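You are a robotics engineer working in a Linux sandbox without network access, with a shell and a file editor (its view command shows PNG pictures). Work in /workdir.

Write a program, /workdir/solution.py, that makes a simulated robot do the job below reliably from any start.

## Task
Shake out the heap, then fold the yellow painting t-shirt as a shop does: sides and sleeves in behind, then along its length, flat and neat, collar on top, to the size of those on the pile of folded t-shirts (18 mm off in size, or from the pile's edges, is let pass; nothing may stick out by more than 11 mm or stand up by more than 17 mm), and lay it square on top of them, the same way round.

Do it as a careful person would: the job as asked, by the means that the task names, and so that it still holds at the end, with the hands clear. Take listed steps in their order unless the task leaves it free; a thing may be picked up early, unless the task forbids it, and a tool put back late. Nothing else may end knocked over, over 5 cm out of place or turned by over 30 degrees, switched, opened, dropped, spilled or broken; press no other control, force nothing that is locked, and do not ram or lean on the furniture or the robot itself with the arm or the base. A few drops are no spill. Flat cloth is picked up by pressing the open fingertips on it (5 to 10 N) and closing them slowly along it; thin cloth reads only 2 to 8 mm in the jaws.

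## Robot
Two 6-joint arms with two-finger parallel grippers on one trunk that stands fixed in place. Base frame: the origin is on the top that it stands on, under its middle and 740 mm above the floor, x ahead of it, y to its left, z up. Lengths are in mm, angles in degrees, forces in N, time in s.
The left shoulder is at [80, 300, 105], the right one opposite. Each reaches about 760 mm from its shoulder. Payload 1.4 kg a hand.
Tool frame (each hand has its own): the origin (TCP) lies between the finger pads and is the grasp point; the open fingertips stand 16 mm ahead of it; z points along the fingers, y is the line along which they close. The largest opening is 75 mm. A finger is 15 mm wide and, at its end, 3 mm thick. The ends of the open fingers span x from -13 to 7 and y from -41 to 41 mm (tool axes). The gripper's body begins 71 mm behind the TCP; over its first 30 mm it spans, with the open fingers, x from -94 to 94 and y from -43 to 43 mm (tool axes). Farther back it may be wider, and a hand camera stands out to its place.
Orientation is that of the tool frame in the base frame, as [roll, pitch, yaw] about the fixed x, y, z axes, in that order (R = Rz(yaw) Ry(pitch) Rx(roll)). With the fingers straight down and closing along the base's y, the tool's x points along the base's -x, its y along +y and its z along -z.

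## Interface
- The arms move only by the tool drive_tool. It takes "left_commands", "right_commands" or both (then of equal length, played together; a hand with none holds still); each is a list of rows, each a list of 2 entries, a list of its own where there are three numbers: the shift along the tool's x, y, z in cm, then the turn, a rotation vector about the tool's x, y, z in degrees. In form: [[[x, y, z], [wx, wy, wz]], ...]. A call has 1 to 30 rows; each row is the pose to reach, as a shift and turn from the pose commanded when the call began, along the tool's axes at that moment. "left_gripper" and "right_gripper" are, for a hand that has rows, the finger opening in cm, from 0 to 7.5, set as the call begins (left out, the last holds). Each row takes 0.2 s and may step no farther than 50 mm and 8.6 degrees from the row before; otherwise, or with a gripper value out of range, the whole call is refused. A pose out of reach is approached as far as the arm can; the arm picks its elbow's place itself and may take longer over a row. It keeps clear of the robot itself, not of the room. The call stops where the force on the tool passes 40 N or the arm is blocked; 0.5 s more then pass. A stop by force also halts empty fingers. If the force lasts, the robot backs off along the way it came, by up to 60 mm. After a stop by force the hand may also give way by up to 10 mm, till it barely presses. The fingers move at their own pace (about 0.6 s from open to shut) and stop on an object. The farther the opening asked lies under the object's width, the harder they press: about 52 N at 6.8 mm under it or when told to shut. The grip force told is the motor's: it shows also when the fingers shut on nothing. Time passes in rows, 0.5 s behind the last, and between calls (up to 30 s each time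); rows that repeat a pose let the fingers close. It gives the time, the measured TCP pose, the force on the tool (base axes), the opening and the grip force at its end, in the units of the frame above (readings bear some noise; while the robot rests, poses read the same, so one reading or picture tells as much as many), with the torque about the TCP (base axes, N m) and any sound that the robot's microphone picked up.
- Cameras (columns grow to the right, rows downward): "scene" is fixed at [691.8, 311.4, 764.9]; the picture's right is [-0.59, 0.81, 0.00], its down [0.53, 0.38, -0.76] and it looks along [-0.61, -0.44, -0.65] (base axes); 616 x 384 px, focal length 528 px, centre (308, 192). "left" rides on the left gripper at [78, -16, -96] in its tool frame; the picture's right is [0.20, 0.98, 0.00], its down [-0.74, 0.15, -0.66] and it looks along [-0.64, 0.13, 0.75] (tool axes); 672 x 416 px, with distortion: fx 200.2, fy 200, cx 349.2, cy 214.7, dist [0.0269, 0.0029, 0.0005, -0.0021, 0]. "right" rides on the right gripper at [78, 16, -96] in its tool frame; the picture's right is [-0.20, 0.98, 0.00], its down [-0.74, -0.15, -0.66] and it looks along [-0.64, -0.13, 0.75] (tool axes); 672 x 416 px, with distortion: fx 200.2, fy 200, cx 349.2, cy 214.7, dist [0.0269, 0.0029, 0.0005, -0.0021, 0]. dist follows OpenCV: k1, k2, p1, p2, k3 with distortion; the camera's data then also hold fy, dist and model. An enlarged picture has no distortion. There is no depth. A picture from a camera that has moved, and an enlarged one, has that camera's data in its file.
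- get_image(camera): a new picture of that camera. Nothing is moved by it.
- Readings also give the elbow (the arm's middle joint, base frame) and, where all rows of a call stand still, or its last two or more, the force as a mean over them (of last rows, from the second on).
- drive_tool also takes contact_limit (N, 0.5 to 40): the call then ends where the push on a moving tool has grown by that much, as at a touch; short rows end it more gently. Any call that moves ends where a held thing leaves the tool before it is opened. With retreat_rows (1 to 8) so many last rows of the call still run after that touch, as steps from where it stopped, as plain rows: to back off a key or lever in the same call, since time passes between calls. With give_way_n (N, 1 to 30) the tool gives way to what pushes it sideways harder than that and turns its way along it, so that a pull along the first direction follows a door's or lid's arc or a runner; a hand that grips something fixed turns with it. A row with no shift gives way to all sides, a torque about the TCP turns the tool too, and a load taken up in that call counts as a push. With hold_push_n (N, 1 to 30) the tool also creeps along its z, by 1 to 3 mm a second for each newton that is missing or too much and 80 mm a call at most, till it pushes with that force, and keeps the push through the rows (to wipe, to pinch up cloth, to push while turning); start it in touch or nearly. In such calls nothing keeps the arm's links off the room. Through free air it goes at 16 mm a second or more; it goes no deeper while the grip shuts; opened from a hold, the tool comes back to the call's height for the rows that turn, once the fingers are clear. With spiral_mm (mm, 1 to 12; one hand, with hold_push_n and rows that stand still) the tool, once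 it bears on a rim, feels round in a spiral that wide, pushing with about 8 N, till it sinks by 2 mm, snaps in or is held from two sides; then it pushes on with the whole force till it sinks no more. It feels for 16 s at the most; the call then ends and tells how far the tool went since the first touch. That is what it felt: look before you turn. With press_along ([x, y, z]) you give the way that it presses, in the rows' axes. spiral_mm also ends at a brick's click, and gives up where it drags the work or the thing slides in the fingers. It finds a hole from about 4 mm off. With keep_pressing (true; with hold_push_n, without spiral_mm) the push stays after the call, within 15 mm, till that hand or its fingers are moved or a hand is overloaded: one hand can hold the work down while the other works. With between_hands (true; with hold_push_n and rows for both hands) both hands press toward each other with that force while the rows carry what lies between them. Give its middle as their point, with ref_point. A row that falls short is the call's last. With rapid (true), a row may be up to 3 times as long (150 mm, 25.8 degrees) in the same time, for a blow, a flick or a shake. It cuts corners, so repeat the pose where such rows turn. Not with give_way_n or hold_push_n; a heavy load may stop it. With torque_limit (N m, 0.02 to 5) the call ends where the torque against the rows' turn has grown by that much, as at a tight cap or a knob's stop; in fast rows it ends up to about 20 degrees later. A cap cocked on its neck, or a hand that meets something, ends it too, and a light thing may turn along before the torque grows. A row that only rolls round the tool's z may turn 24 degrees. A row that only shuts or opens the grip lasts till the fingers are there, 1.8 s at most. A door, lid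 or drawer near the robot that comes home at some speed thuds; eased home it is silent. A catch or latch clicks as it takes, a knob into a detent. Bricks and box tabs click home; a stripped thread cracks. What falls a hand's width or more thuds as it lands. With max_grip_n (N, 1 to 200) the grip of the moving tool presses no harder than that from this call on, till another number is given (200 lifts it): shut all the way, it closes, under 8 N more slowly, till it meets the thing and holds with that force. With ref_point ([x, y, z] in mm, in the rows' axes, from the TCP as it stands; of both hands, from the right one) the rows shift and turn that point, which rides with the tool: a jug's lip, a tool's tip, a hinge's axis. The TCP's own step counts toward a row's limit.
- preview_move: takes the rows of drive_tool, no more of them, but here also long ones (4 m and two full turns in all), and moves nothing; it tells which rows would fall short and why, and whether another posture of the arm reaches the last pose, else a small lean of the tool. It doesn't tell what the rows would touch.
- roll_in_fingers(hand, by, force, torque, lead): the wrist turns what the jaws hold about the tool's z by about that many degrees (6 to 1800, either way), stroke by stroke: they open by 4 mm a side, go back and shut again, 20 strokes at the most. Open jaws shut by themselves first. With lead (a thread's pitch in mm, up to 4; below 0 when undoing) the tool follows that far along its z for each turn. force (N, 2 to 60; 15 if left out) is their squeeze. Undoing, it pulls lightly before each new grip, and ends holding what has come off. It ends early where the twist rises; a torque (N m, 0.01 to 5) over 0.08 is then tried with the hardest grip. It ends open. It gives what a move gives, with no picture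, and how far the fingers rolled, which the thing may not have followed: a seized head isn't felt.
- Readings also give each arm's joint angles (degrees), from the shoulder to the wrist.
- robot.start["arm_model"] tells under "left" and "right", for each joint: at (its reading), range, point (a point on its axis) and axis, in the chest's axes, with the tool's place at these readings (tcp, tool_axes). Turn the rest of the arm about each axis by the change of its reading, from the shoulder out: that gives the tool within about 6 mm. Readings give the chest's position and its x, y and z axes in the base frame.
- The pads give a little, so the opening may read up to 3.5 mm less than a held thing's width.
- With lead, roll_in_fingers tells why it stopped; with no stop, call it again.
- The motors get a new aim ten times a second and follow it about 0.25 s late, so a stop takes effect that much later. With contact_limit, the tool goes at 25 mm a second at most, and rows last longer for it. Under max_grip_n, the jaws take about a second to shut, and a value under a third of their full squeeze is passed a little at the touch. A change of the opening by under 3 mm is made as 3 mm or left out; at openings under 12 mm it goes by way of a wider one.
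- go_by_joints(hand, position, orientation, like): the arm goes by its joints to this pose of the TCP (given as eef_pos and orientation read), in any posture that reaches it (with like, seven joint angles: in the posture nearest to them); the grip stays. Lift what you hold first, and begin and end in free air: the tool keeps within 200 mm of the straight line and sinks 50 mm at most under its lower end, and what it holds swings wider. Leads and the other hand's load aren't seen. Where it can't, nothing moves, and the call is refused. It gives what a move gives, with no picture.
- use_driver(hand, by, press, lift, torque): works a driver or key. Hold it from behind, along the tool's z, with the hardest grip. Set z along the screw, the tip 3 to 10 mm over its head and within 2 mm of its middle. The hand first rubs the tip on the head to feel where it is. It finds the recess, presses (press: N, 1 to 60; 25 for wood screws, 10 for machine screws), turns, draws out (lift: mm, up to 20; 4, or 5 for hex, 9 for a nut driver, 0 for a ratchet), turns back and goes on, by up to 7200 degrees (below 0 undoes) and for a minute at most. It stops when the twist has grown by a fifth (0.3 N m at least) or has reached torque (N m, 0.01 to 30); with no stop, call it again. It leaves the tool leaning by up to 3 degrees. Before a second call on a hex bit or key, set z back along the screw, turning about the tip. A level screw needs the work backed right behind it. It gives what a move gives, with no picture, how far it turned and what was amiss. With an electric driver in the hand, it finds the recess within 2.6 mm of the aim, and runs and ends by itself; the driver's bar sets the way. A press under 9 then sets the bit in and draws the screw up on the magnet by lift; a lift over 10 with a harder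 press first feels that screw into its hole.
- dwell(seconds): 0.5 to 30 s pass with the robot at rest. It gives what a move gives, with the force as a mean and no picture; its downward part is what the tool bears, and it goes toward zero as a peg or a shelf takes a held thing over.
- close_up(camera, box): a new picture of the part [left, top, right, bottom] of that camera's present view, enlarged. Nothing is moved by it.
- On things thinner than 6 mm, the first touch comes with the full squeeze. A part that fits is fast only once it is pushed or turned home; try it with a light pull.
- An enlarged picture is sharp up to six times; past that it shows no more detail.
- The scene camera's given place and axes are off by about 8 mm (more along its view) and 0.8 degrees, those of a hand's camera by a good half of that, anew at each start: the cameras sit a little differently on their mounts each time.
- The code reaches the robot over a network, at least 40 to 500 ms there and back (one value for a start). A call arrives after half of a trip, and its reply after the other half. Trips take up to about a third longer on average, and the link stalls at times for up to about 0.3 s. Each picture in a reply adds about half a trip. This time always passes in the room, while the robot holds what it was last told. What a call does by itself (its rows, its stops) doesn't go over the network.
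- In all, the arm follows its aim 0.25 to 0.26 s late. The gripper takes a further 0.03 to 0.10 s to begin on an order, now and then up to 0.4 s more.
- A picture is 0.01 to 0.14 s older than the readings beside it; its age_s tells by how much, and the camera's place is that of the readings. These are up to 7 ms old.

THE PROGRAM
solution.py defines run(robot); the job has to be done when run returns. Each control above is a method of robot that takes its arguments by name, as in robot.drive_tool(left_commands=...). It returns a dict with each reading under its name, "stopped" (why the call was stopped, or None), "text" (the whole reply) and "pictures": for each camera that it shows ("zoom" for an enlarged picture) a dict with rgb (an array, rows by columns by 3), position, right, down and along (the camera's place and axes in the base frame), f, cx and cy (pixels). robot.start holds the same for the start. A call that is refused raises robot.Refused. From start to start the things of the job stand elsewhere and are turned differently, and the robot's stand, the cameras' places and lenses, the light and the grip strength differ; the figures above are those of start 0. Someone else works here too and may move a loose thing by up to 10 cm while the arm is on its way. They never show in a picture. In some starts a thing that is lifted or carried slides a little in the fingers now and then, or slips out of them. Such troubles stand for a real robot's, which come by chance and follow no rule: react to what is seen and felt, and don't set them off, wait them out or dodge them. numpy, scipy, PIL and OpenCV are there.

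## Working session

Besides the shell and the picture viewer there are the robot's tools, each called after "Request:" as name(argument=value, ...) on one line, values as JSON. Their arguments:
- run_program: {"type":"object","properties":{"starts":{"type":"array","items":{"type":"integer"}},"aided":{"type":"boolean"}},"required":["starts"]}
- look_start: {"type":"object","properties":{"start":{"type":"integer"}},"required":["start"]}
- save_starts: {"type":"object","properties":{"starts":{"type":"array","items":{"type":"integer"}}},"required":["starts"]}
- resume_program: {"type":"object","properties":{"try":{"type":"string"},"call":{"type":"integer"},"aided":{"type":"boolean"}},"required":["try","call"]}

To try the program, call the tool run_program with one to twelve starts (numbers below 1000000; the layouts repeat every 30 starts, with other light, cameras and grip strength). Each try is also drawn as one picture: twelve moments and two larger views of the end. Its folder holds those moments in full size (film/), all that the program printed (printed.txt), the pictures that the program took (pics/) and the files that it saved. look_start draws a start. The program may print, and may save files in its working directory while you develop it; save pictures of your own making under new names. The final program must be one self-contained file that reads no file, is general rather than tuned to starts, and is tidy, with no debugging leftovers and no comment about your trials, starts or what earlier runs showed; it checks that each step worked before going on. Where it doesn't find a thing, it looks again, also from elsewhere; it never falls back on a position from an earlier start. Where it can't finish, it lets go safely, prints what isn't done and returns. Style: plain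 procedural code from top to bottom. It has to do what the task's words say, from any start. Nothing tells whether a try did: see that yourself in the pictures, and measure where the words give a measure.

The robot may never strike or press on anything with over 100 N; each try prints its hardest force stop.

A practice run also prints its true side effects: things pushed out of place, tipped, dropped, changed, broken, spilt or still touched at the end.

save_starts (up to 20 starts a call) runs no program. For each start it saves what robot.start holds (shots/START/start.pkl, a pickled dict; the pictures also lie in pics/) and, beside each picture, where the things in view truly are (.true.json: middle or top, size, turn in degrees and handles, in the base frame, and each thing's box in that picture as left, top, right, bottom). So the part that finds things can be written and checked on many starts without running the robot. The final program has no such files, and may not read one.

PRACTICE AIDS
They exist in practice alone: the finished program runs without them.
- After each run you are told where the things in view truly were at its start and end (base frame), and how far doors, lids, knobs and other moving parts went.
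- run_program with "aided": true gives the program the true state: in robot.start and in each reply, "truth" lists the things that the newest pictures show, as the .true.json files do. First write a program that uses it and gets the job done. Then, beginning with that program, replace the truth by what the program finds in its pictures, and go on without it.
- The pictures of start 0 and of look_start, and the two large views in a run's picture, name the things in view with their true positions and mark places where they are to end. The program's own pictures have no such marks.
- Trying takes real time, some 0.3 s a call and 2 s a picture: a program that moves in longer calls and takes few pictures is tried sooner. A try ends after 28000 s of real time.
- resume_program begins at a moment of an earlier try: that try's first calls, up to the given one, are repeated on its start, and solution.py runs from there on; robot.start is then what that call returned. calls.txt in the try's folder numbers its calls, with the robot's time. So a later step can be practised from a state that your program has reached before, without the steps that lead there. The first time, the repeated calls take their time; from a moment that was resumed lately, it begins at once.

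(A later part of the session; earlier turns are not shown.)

View /workdir/view/a.png

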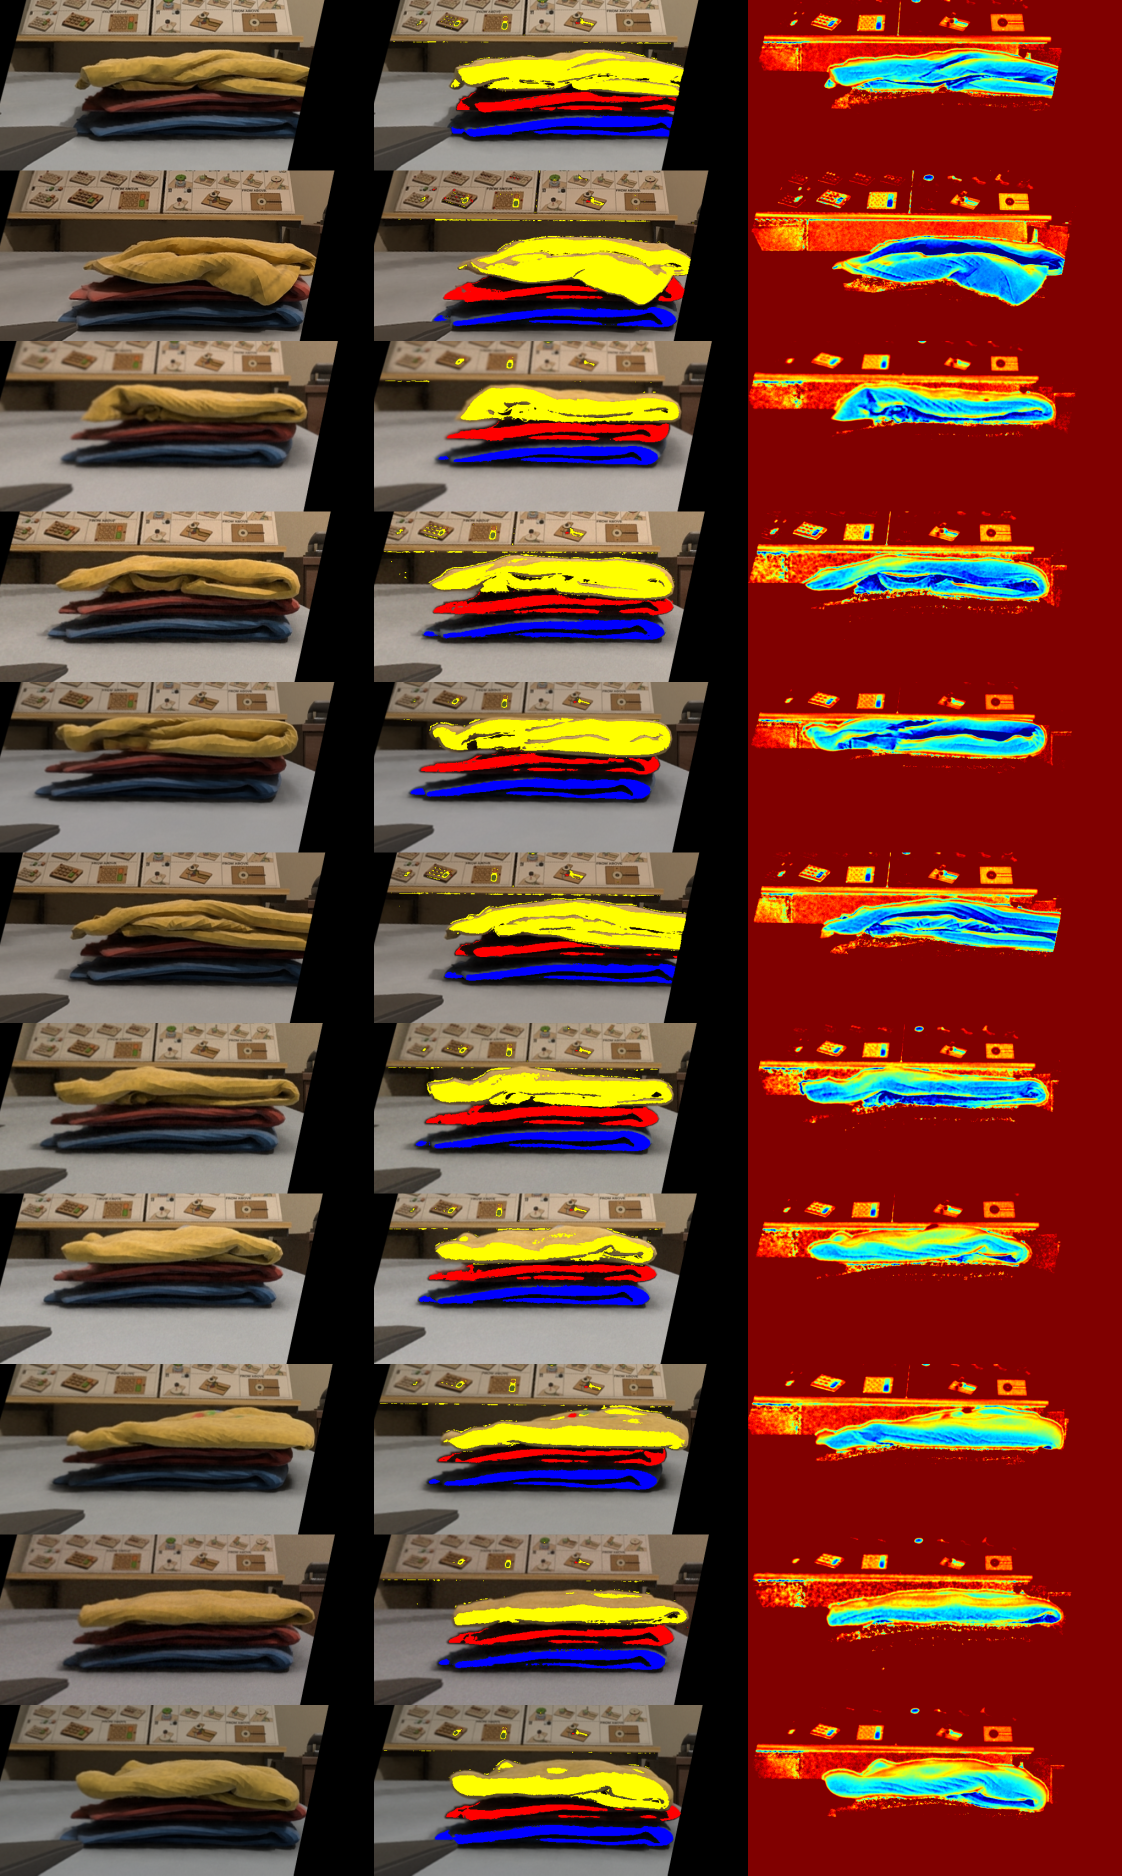

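```bash
cd /workdir; ls; ls tools; wc -l tools/lib*.py tools/dev.py; cat mk.sh; cat tools/lib7.py
```

```text
mk.sh
pics
runs
shots
solution.py
start0
tools
view
brief.py
data.py
dev.py
dry.py
endv.py
exp.py
exp010.py
exp013.py
exp015.py
exp018.py
exp019.py
exp020.py
exp021.py
exp1.py
exp2.py
exp3.py
exp_base.py
fake.py
foldv.py
hang.py
hang2.py
kin.py
last.sh
lib0.py
lib1.py
lib2.py
lib3.py
lib4.py
lib5.py
lib6.py
lib7.py
manh.py
mkpk.py
mont.py
old
ov.py
pstat.py
pv.py
seq.py
sheet.py
snaps.py
st.py
sv.py
transl.py
views.py
views2.py
views3.py
zz.py
  123 tools/lib0.py
  260 tools/lib1.py
  230 tools/lib2.py
  309 tools/lib3.py
   80 tools/lib4.py
  112 tools/lib5.py
  154 tools/lib6.py
  527 tools/lib7.py
  116 tools/dev.py
 1911 total
cd /workdir; cat tools/lib1.py tools/lib2.py tools/lib3.py tools/lib4.py tools/lib5.py tools/lib6.py tools/lib7.py tools/dev.py > solution.py


# ---------------------------------------------------------------- folding

HEM_X = 62
FOLDED = np.array([105, 120])  # half the size that a shirt of this pattern folds to
RED_SHRINKS, YELLOW_GROWS = 5, 2  # how blur and shade shift the edges of the two colours in the pictures of the pile


def turn_over(h, p, jaw, shift):
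    """Pinches the cloth's edge at p and turns it over in an arc that ends shift farther on."""
    yaw = hand_yaw(h, p + shift / 2, jaw)
    start = upright(h, p, yaw)
    if not pinch({h: (p, start)}, width=34):
        let_go([h])
        return False
    onward, radius = unit(shift), np.linalg.norm(shift) / 2
    end = easy_lean(h, np.r_[p + shift, 16], yaw, -25 * onward)
    arc = [{h: (np.r_[p + shift * (1 - np.cos(a)) / 2, 16 * a / np.pi + 0.75 * radius * np.sin(a)], between((p, start), (p, end), a / np.pi)[1])}
           for a in np.linspace(0, np.pi, 9)[1:]]
    arrived = move(*arc, step=25, swing=7, tag="arc")
    if not arrived:
        let_go([h])
        return True
    still([h], 1, grip=24, tag="open")
    move({h: (np.r_[p + shift + 28 * onward, 22], end)}, {h: (np.r_[p + shift + 40 * onward, 90], end)}, step=35, tag="off")
    return True


def flip_in(h, frame, out, at, fold, rise=0):
    """Turns the edge that lies at (out, at) inward over a fold that far from the shirt's middle."""
    origin, (across, along) = frame[:2]
    outward = across if h == "left" else -across
    stand_aside(other(h))
    for bite in (6, 13, 20):
        log("flip", h, "out", round(out), "at", round(at), "fold", round(fold), "bite", bite)  #dev
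        if turn_over(h, origin + (out - bite) * outward + at * along, heading(across), 2 * (fold - out + bite) * outward + rise * along):
            return True
    return False


def centre_line(mask, frame):
    """The frame from the hem along the middle of the waist, the cuffs and the collar, and the length up to the collar's points."""
    edge = even(outline(mask), 2)
    u, v = in_frame(edge, frame)
    hem, middle = np.median(v[(np.abs(u) < 60) & (v < 200)]), 0
    for _ in range(2):
        collar = [np.argmax(v - 1000 * (np.abs(u - middle - s * 58) > 42)) for s in (1, -1)]
        middle = u[collar].mean()
    at = [hem + 80, hem + 220, hem + 350, v[collar].mean()]
    sides = np.array([[side_at(u, v, s, place, reach) for s in (1, -1)] for place, reach in zip(at, (6, 6, 80))])
    middles = np.r_[sides @ [0.5, -0.5] * (sides.sum(1) < [228, 290, 999]), middle]
    slope, offset = np.polyfit(at, middles, 1)
    return frame[0] + [offset + slope * hem, hem] @ frame[1], axes_along(heading(frame[1][1] + slope * frame[1][0])), at[-1] - hem


def fold_body(mask, frame, half_width):
    """Turns in the body's sides and draws the shirt clear of the table's edge; gives the new outline and frame, and whether it went well."""
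    u, v = in_frame(even(outline(mask), 2), frame)
    for h, s in zip(HANDS, (1, -1)):
        out = side_at(u, v, s, 45)
        flip_in(h, frame, out, 45, half_width - 5 + 0.4 * (170 - out))
    origin, axes = frame[:2]
    h = "right" if origin[1] > -20 else "left"
    stand_aside(other(h))
    slide(h, origin + 70 * axes[1], (HEM_X - origin[0]) * axes[1])
    for attempt in range(2):
        S["name"] = "body"  #dev
        mask = look(z=8)[1]
        frame = centre_line(mask, frame)
        u, v = in_frame(even(outline(mask), 2), frame)
        out = {h: (side_at(u, v, s, 65, 65), s) for h, s in zip(HANDS, (1, -1))}
        sprung = [h for h in HANDS if out[h][0] > half_width + 14]
        log("body", np.int32(frame[0]), round(heading(frame[1][1])), "len", round(frame[2]), [[round(side_at(u, v, s, at)) for at in range(10, 260, 40)] for s in (1, -1)], sprung)  #dev
        if frame[2] < 445 - 3 * S["polished"] or (sprung and attempt):
            return mask, frame, False
        if not sprung:
            return mask, frame, True
        for h in sprung:
            at = np.clip(v[np.argmax(out[h][1] * u - 1000 * (v > 110))], 35, 90)
            flip_in(h, frame, side_at(u, v, out[h][1], at), at, half_width - 8)


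def fold_sleeves(mask, frame, half_width):
    """Turns in both sleeves, the second so as to make up the width; gives the new outline."""
    fold = half_width
    for h, s in zip(HANDS, (1, -1)):
        for attempt in range(2):
            edge = even(outline(mask), 2)
            u, v = in_frame(edge, frame)
            k = np.argmax(np.where((v > 250) & (v < 430) & (edge[:, 0] < 532), s * u + 0.2 * (v - 330), -999))
            if s * u[k] < 150:
                break
            flip_in(h, frame, s * u[k], v[k], fold + 4, np.clip(360 - v[k], 12, 25))
            S["name"] = "sleeve" if h == "left" else "sides"  #dev
            mask = look(OVERVIEW if h == "left" else CLOSE, 13)[1]
        u, v = in_frame(even(outline(mask), 2), frame)
        reached = [side_at(u, v, s, at) for at in range(240, 421, 30)]
        log("sleeve", h, round(fold), np.int32(reached))  #dev
        fold = np.clip(2 * half_width - np.mean(reached), half_width - 7, half_width + 7)
    return mask


def standing_out(mask, box):
    """How far the outline stands out over the box's sides and over its ends."""
    return np.abs(in_frame(outline(mask), box)).max(1) - box[2]


def upper_box(mask, frame):
    """The box round that half of the narrowed shirt which comes to lie on top."""
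    return fit_box(mask & (in_frame(cells(), frame)[1] > 205))


def shoulder_grips(mask, box):
    centre, axes, half = box
    u, v = in_frame(even(outline(mask), 2), box)
    at = min(half[1] - 45, 525 - centre[0])
    grips = {h: (centre + [s * (side_at(u, v, s, at) - 8), at] @ axes, heading(axes[0])) for h, s in zip(HANDS, (1, -1))}
    return grips if hand_turns(grips) else None


def fold_length(mask, box, wanted):
    """Takes the narrowed shirt by its shoulders, draws it up and away, and lays the collar end back over the hem."""
    centre, (across, along), half = box
    u, v = in_frame(even(outline(mask), 2), box)
    hem = np.median(v[(np.abs(u) < 60) & (v < -150)])
    length, apart = half[1] - hem, np.clip(half[0] - 17, 78, 92)
    lower = hem + np.arange(30, 241, 30)
    slope, offset = np.polyfit(lower, [(side_at(u, v, 1, at) - side_at(u, v, -1, at)) / 2 for at in lower], 1)

    def hands(x, z, lean, run=(1, 0)):
        """Both hands on the shoulders, leaning apart so that they have room; run is the way that the cloth runs into them.

        Once the shoulders are lifted, the hands keep to the middle line of the half that stays on the table."""
        lifted = 1 - max(run[0], 0)
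        start, (side, ahead) = centre + lifted * offset * across, axes_along(heading(along + lifted * slope * across))
        middle = start + (x - start[0]) / ahead[0] * ahead
        return {h: (np.r_[middle + s * apart * side + s * skew * run[0] * ahead, z + s * skew * run[1]],
                    leaning(heading(ahead) - 90 * s, lean * ahead - 26 * s * side)) for h, s in zip(HANDS, (1, -1))}

    def shoulder(s):
        """Where along the shirt a pinch takes the turned-in sleeve along with the shoulder."""
        corner = np.argmax(s * u + 0.6 * v)
        return min(side_at(v, u, 1, s * apart, 5) - 12, v[corner] - 0.4 * max(s * u[corner] - apart, 0) - 3)
    for bite in (0, 8, 16):
        left, right = shoulder(1) - bite, shoulder(-1) - bite
        held, skew = (left + right) / 2, (left - right) / 2
        x = (centre + held * along)[0]
        if len(pinch({h: (p[:2], R) for h, (p, R) in hands(x, 0, 0).items()}, 2, 40)) == 2:
            break
        let_go(HANDS)
    else:
        return False
    top, reach, held = 222, 585, held - hem
    end = reach + top - 121 + 2 * (length - held - wanted)
    log("length", round(length), "held", round(held), "skew", round(skew), "end", round(end), "lower", round(offset), round(np.degrees(slope), 1))  #dev
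    ok = move(hands(x + 3, 40, 8), hands(reach - 15, 130, 20, (0.5, 0.8)), hands(reach, top, 28, (0, 1)), step=28, hold=1, tag="raise")
    ok = ok and move(hands(end + top - 15, top, 28, (0, 1)), hands(end + 0.65 * top, 0.8 * top, 28, (-0.4, 0.9)),
                     hands(end + 0.3 * top, 0.45 * top, 28, (-0.9, 0.4)), hands(end + 15, 55, 28, (-1, 0)), hands(end, 28, 28, (-1, 0)), step=28, tag="over")
    if not ok:
        let_go(HANDS)
        return False
    still(HANDS, 1, grip=24, tag="open")
    move(hands(end - 28, 30, 25), hands(end - 32, 100, 15), step=35, tag="off")
    return True


# ---------------------------------------------------------------- the pile

def photo_from(place, points, weights):
    """A picture from the left hand with its camera at that place, turned so as to see the points as well as it can."""
    pic = S["mount"]
    angles = np.stack(np.meshgrid(np.arange(-20, 61, 10), np.arange(114, 155, 8), np.arange(-130, -59, 10)), -1).reshape(-1, 3)
    R = Rot.from_euler("ZYZ", angles, degrees=True).as_matrix()
    q, margin = ik("left", place - R @ pic["position"], R)
    u, v = project(pic, (points - place) @ R + pic["position"])
    hidden = cv2.dilate(np.pad(pic["blocked"][1:-1, 1:-1], 1, constant_values=True).astype(np.uint8), disc(12))
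    seen = hidden[np.clip(v, 0, 415).astype(int), np.clip(u, 0, 671).astype(int)] == 0
    score = (seen - np.hypot(u - pic["cx"], v - pic["cy"]) / 1500) @ weights / weights.sum() - 10 * (margin < 5) - 10 * (np.abs(q[:, 0] + 20) > 50)
    swing_to({"left": q[np.argmax(score)]}, grip=75, hold=2, tag="pile")
    return photo("left")


def pile_photos(box):
    """Two pictures from right above opposite corners of the pile, so that each of its sides is seen edge-on."""
    centre, axes, half = box
    steps = np.stack(np.meshgrid(*[np.linspace(-1, 1, 7)] * 2), -1).reshape(-1, 2)
    points = np.c_[centre + (steps * (half + 20)) @ axes, np.full(len(steps), PILE_TOP)]
    places = [centre + s * (half - 5) @ axes for s in (-1, 1)]
    while base_distance("left", places[0]) < 195:
        places[0] = places[0] + 5 * axes[1]
    return [photo_from(np.r_[p, 400], points, 0.25 + ((s * steps).max(1) > 0.6)) for p, s in zip(places, (-1, 1))]


def footprint(pics, is_it, z):
    """The outline of a thing of one colour whose underside lies at that height."""
    yes, no = np.zeros(SHAPE, bool), np.zeros(SHAPE, bool)
    for pic in pics:
        rgb, free = plan_view(pic, z)
        own = fill(cv2.morphologyEx(np.uint8(is_it(rgb.astype(float)) & free), cv2.MORPH_CLOSE, disc(2)))
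        yes, no = yes | own, no | (free & ~own)
    mask = fill(yes & ~no)
    if not mask.any():
        return mask
    hull = cv2.fillConvexPoly(np.zeros(SHAPE, np.uint8), cv2.convexHull(np.int32(np.argwhere(mask)[:, ::-1])), 1)
    return fill((hull > 0) & ~no)


def corner_reach(mask, box):
    """How far the outline reaches, across and along, near each of the box's corners."""
    u, v = in_frame(even(outline(mask), 2), box)
    return np.array([(side_at(u, v, su, sv * (box[2][1] - 48), 14), side_at(v, u, sv, su * (box[2][0] - 45), 14)) for su, sv in CORNERS])


CORNERS = np.array([(1, 1), (-1, 1), (1, -1), (-1, -1)])


def find_pile():
    """Measures the top shirt of the pile, first where it was seen last, else all over the table's left half."""
    stand_aside("right")
    boxes = [S["pile"]] if "pile" in S else []
    boxes += [(np.array([340., y]), axes_along(0), np.array([110., 120])) for y in (400, 560, 250)]
    for attempt in range(6):
        if not boxes:
            break
        box = boxes.pop(0)
        pics = pile_photos(box)
        mask = footprint(pics, is_red, PILE_TOP - 12)
        if area(mask) < 8000:
            continue
        found = fit_box(mask)
        dev_pile(pics, found)  #dev
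        if np.linalg.norm(found[0] - box[0]) < 30 and area(mask) > 35000:
            S.update(pile=found, pile_seen_from=box, pile_reach=corner_reach(mask, found) + RED_SHRINKS)
            S["half"] = (found[2] + RED_SHRINKS + 2 * FOLDED) / 3
            S["pile_edge"] = found[0][1] - found[2] @ np.abs(found[1][:, 1])
            return True
        boxes.insert(0, (found[0], found[1], box[2]))
    return False


# ---------------------------------------------------------------- laying it on the pile

GRIP_AT = -42  # the folded shirt is carried by its sides, this far along from its middle


def skew_of(h):
    """How far from square the hand comes at the shirt's side, so that over the pile the arms have room and reach."""
    angle = heading(S["pile"][1][1])
    return np.clip(25 - angle, 10, 35) if h == "left" else np.clip(6 - 1.2 * angle, -15, 30)


def edge_hold(h, p, outward, lean):
    """The hand with its jaws round an edge, leaning outward by lean, or as near to that as its arm can at p."""
    for s in np.linspace(0, 1, 21):
        if h == "left":
            back, tilt = way(heading(outward) + skew_of(h)), lean * (1 - s)
        else:
            back, tilt = way(heading(outward) + skew_of(h) - 40 * s), lean + min(1.5 * s, 1) * (86 - lean) * (base_distance(h, p) > 560)
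        R = leaning(heading(back) + (90 if h == "right" else -90), -tilt * back)
        if ik(h, p - TIP * R[:, 2], tool_error(h, joints(h)).T @ R)[1] > 8:
            break
    return R


def scoop(mask, box):
    """Slips one finger of each hand under a side of the folded shirt and shuts the jaws on all its layers."""
    centre, axes, _ = box
    u, v = in_frame(even(outline(mask), 2), box)
    floor, lean, width, depth = dict.fromkeys(HANDS, 9), 55, 42, 28

    def at(out, z, opening=width):
        stations = {}
        for h, s in zip(HANDS, (1, -1)):
            lower_tip = np.r_[centre + [s * (side_at(u, v, s, GRIP_AT, 15) + out), GRIP_AT] @ axes, z + floor[h]]
            R = edge_hold(h, lower_tip, s * axes[0], lean)
            stations[h] = (lower_tip + (opening / 2 + 2) * R[:, 1] * np.sign(R[2, 1]), R)
        return stations
    if not swing_to(at(14, 60), grip=width, hold=1, tag="over"):
        return False
    make_up_for_drift(HANDS)
    for heights in [(25, 9, 2, -3, -7)] + 3 * [(-3, -5, -7)]:
        step_through(*[at(14, z) for z in heights], tag="feel")
        above = {h: fingertips(h)[2] - at(14, 0)[h][0][2] for h in HANDS}
        floor = {h: floor[h] + above[h] for h in HANDS}
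        log("floor", {h: round(floor[h], 1) for h in HANDS})  #dev
        if min(above.values()) > -3.5 and not S["last"]["stopped"]:
            break
    if max(floor.values()) < 15 and step_through(at(14, 4), *[at(out, 3) for out in np.linspace(6, -depth, 6)], tag="scoop"):
        snap("scooped", box)  #dev
        step_through(*[at(-depth, 1, opening) for opening in np.linspace(width, 12, 6)[1:]], grip=0, max_grip_n=45, tag="shut")
        if all(3.5 < S["last"][h + "_opening"] < 30 for h in HANDS):
            return True
    step_through(at(-depth, 4), at(14, 6), at(14, 70), grip=width, tag="back")
    return False


def carry(box):
    """Lifts the folded shirt over the pile and lays it down there, from its fold toward its collar."""
    centre, axes, _ = S["pile"]
    places = {h: in_frame(fingertips(h), box) for h in HANDS}
    log("carry", {h: p.round().tolist() for h, p in places.items()}, "size", 2 * box[2].round())  #dev

    def at(share, z, beyond, back=0):
        frame = axes_along(heading(box[1][1]) + share * (heading(axes[1]) - heading(box[1][1])))
        middle = box[0] + share * (centre - box[0])
        stations = {}
        for h, s, lean in zip(HANDS, (1, -1), (55, 55 + 13 * share)):
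            p = middle + (places[h] + [3 * s, beyond]) @ frame + back * way(heading(s * frame[0]) + skew_of(h))
            R = edge_hold(h, np.r_[p, z], s * frame[0], lean)
            # The flatter a hand lies, the sooner its thick lower finger would rest on the pile.
            stations[h] = (np.r_[p, max(z, min(z, 68) + 1.1 * (np.degrees(np.arccos(min(-R[2, 2], 1))) - 67))], R)
        return stations
    far = 115
    while far > 65 and base_distance("right", at(1, 198, far)["right"][0]) > 766:
        far -= 5
    legs = [([at(0, 60, 0), at(0.05, 130, 10), at(0.2, 198, 30)], 28),
            ([at(share, 198, 30 + (far - 30) * share) for share in np.linspace(0.3, 1, 8)], 30),
            ([at(1, 176, far), at(1, 155, min(far, 82)), at(1, 125, 52), at(1, 95, 30), at(1, 70, 19), at(1, 58, 16)], 15),
            ([at(1, 57, 0)], 8)]
    for stations, step in legs:
        move(*stations, step=step, tag="carry")
        snap("carry", S["pile"])  #dev
        if not all(holds(h) for h in HANDS):
            return False
        make_up_for_drift(HANDS)
    log("placed", {h: (in_frame(fingertips(h), S["pile"]) - places[h]).round().tolist() for h in HANDS}, "far", far)  #dev
    # The right hand holds the shirt in place while the left, which stands steeper, draws out.
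    for h in HANDS:
        step_through(*[{h: at(1, z, 0)[h]} for z in (61, 65)], grip=26, tag="open")
        move(*[{h: at(1, z, 0, back)[h]} for z, back in ((69, 13), (82, 40), (135, 55))], step=25, tag="off")
    stand_aside("right")
    return True


def look_on_pile():
    """The outline of the shirt on the pile, and by how much it reaches past the pile near each corner."""
    pics = pile_photos(S["pile_seen_from"])
    mask = footprint(pics, is_yellow, PILE_TOP + 6)
    with_pile = footprint(pics, lambda rgb: is_yellow(rgb) | is_red(rgb), PILE_TOP)
    expected = np.all(np.abs(in_frame(cells(), S["pile"])) < S["pile"][2][:, None, None] + 22, 0)
    pile_moved = area(with_pile & ~expected & (cv2.dilate(np.uint8(mask), disc(5)) == 0)) > 1000
    log("beside", area(with_pile & ~expected & (cv2.dilate(np.uint8(mask), disc(5)) == 0)))  #dev
    errors = np.full((4, 2), -999) if pile_moved or area(mask) < 5000 else corner_reach(mask, S["pile"]) - YELLOW_GROWS - S["pile_reach"]
    dev_on_pile(pics, mask, errors)  #dev
    return mask, errors


def needs_of(errors):
    """How far each corner has to go outward, across and along, for the shirt to lie in the middle of the pile."""
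    return np.c_[errors[[1, 0, 3, 2], 0] - errors[:, 0], errors[[2, 3, 0, 1], 1] - errors[:, 1]] / 2


def draw_out(mask, errors):
    """Draws the shirt outward, across or along, by the corners that lie farthest inside the pile's edges."""
    centre, axes, half = S["pile"]
    places, needs = in_frame(even(outline(mask), 2), S["pile"]), needs_of(errors)
    k = np.argmax(needs.max(0))
    for signs, need in zip(CORNERS, needs[:, k]):
        if need > 5:
            beside, outward = signs[1 - k] * (half[1 - k] - 42), signs[k] * axes[k]
            p = centre + beside * axes[1 - k] + (side_at(places[k], places[1 - k], signs[k], beside, 14) - 16) * outward
            R = jaws_along("left", p, heading(outward))
            log("draw", signs, k, round(need))  #dev
            if pinch({"left": (p, R)}, 3, 34):
                step_through(*[{"left": (np.r_[p + share * (need + 5) * outward, PILE_TOP + 10], R)} for share in (0, 0.35, 0.7, 1, 1)], tag="draw")
            let_go(["left"], 26)


def pat(box):
    """Presses the folded shirt down along its fold, over its sleeves and at its shoulders."""
    centre, axes, half = box
    places = [(-1, 1), (0, 1), (1, 1), (1, 0.4), (0, 0.3), (-1, 0.4), (-1, -0.2), (0, -0.2), (1, -0.3), (0.8, -0.9), (-0.8, -0.9)]
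    stations = []
    for p in centre + (places * (half - [42, 24])) @ axes:
        R = jaws_along("left", p, heading(axes[0]))
        if not stations:
            swing_to({"left": (np.r_[p, PILE_TOP + 85], R)}, grip=40, tag="over")
        stations = [{"left": (np.r_[p, PILE_TOP + z], R)} for z in (58, 58, 28, 12, 5, 3, 3, 22, 58)]
        step_through(*stations, tag="pat")
        tr()  #dev


def misfit_on_pile():
    """Pats the shirt flat and gives how far it then is from lying square and neat on the pile; under 1 is fine."""
    S["name"] = "laid"  #dev
    mask, errors = look_on_pile()
    for attempt in range(3):
        if not 11 < np.abs(errors).max() < 48 or needs_of(errors).max() < 7.5:
            break
        draw_out(mask, errors)
        S["name"] = "drawn"  #dev
        mask, errors = look_on_pile()
    if np.abs(errors).max() < 32:
        pat(fit_box(mask))
        S["name"] = "patted"  #dev
        mask, errors = look_on_pile()
    dev_side()  #dev
    if np.abs(errors).max() >= 32:
        return np.inf
    box = fit_box(mask)
    edges = np.sort([errors[::2, 0], errors[1::2, 0], errors[:2, 1], errors[2:, 1]]) @ [0.25, 0.75]
    size = 2 * (box[2] - YELLOW_GROWS - S["half"])
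    log("FIT edges", edges.round(), "size", size.round(), "out", standing_out(mask, box).round())  #dev
    return max(np.abs(edges).max() / 15, np.abs(errors).max() / 22, np.abs(size).max() / 15, standing_out(mask, box).max() / 12)


def side_photo():
    """An enlarged picture across the top of the pile, from the right hand lying level beside it."""
    centre, axes, half = S["pile"]
    p, R = np.r_[centre + [-35, -280], 86], leaning(168, 84 * way(78))
    swing_to({"right": (p + [0, 0, 110], R)}, grip=75, tag="side")
    move({"right": (p, R)}, hold=2, tag="side")
    whole = photo("right")
    u, v = project(whole, np.array([np.r_[corner, z] for corner in centre + (CORNERS * (half + 25)) @ axes for z in (0, 115)]))
    box = [int(max(u.min(), 0)), int(max(v.min(), 0)), int(min(u.max(), 672)), int(min(v.max(), 416))]
    pic = correct("right", prepare("right", S["robot"].close_up(camera="right", box=box)["pictures"]["zoom"]), False)
    move({"right": (p + [0, -40, 110], R)}, tag="side")
    stand_aside("right")
    return whole, pic


def take_off():
    """Takes the shirt off the pile again by a shoulder and lays it out on the table."""
    stand_aside("right")
    inner = mask_points(cv2.erode(np.uint8(look_on_pile()[0]), disc(17)))
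    if len(inner):
        p = inner[np.argmin(np.linalg.norm(inner - S["pile"][0] + S["pile"][2] @ S["pile"][1], axis=1))]
        R = jaws_along("left", p, 0)
        for z in (4, 0):
            if pinch({"left": (p, R)}, z):
                move({"left": (np.r_[p, 300], R)}, tag="up")
                hang_out("left")
                return
            let_go(["left"])


# ---------------------------------------------------------------- the job

def lay_anew(grips):
    """Shakes the folds out again by grips on the shirt's top, and tells how it then lies."""
    laid = spread_out(grips, 0, "top") if grips else "heap"
    return "top" if laid == "out" else laid


def fold(mask, frame, leeway):
    """Folds the flat shirt; tells how it then lies, "folded" if all went well."""
    half = S["half"]
    mask, frame, ok = fold_body(mask, frame, half[0])
    if not ok:
        S["polished"] += 1
        return lay_anew(take_pair(mask, *cuffs(mask, frame), 0)[1])
    mask = fold_sleeves(mask, frame, half[0] - 4)
    box = upper_box(mask, frame)
    log("STRIP", np.int32(box[0]), round(heading(box[1][1])), np.int32(2 * box[2]), standing_out(mask, box).round())  #dev
    if abs(2 * box[2][0] + 8 - 2 * half[0]) > 19 * leeway or standing_out(mask, box)[0] > 28 * leeway:
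        return lay_anew(shoulder_grips(mask, box))
    return "folded" if fold_length(mask, box, 2 * half[1] - 1) else "heap"


def lay_on_pile(leeway):
    """Checks the folded shirt and carries it onto the pile; tells whether it got there."""
    if not find_pile():
        return False
    for attempt in range(3):
        S["name"] = "length"  #dev
        rgb, mask = look(CLOSE, 15)
        box = fit_box(mask)
        log("PACKET", np.int32(box[0]), round(heading(box[1][1])), np.int32(2 * box[2]), standing_out(mask, box).round(), paint_area(rgb, mask))  #dev
        S["held"] = dict(zip(HANDS, box[0] + (CORNERS[:2] * box[2]) @ box[1]))
        log("   ends", (corner_reach(mask, box)[::2, 0] + corner_reach(mask, box)[1::2, 0]).round())  #dev
        if 2 * np.abs(box[2] - S["half"]).max() > 19 * leeway or standing_out(mask, box).max() > 15 * leeway:
            return False
        if scoop(mask, box):
            return carry(box)
    return False


def put_down():
    """Lays whatever the hands still hold out on the table and lets go."""
    settle(HANDS)
    holding = [h for h in HANDS if holds(h) and S["last"][h + "_finger_force"] > 5]
    if holding:
        let_go([other(holding[0])])
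        hang_out(holding[0])
    else:
        let_go(HANDS)


def run(robot):
    begin(robot)
    set_up_cameras()
    if not find_pile():
        print("Not done: the pile of folded t-shirts was not found.")
        return
    laid, undone = "heap", "the t-shirt is not yet folded and on the pile"
    while undone and time_used() < 1:
        try:
            flat = flatten(laid)
            if not flat:
                break
            leeway = 1 + 0.35 * time_used()
            leeway = 1.25  #dev
            laid = fold(*flat, leeway)
            if laid != "folded":
                continue
            laid, S["held"], S["polished"] = "heap", {}, 0
            if not lay_on_pile(leeway):
                put_down()
                continue
            misfit = misfit_on_pile()
            log("RESULT", misfit, S["last"]["clock"])  #dev
            if misfit < leeway:
                undone = None
            elif time_used() > 0.87:
                undone = "the t-shirt lies on the pile, but not as neat and square as asked"
                break
            else:
                take_off()
                laid = "one"
        except (robot.Refused, ValueError, TypeError, IndexError):
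            import traceback  #dev
            log(traceback.format_exc())  #dev
            put_down()
            laid = "heap"
    print(f"Not done: {undone}." if undone else "Done: the t-shirt lies folded on the pile.")
    log("END", undone, S["last"]["clock"], time.strftime("%X"))  #dev
```

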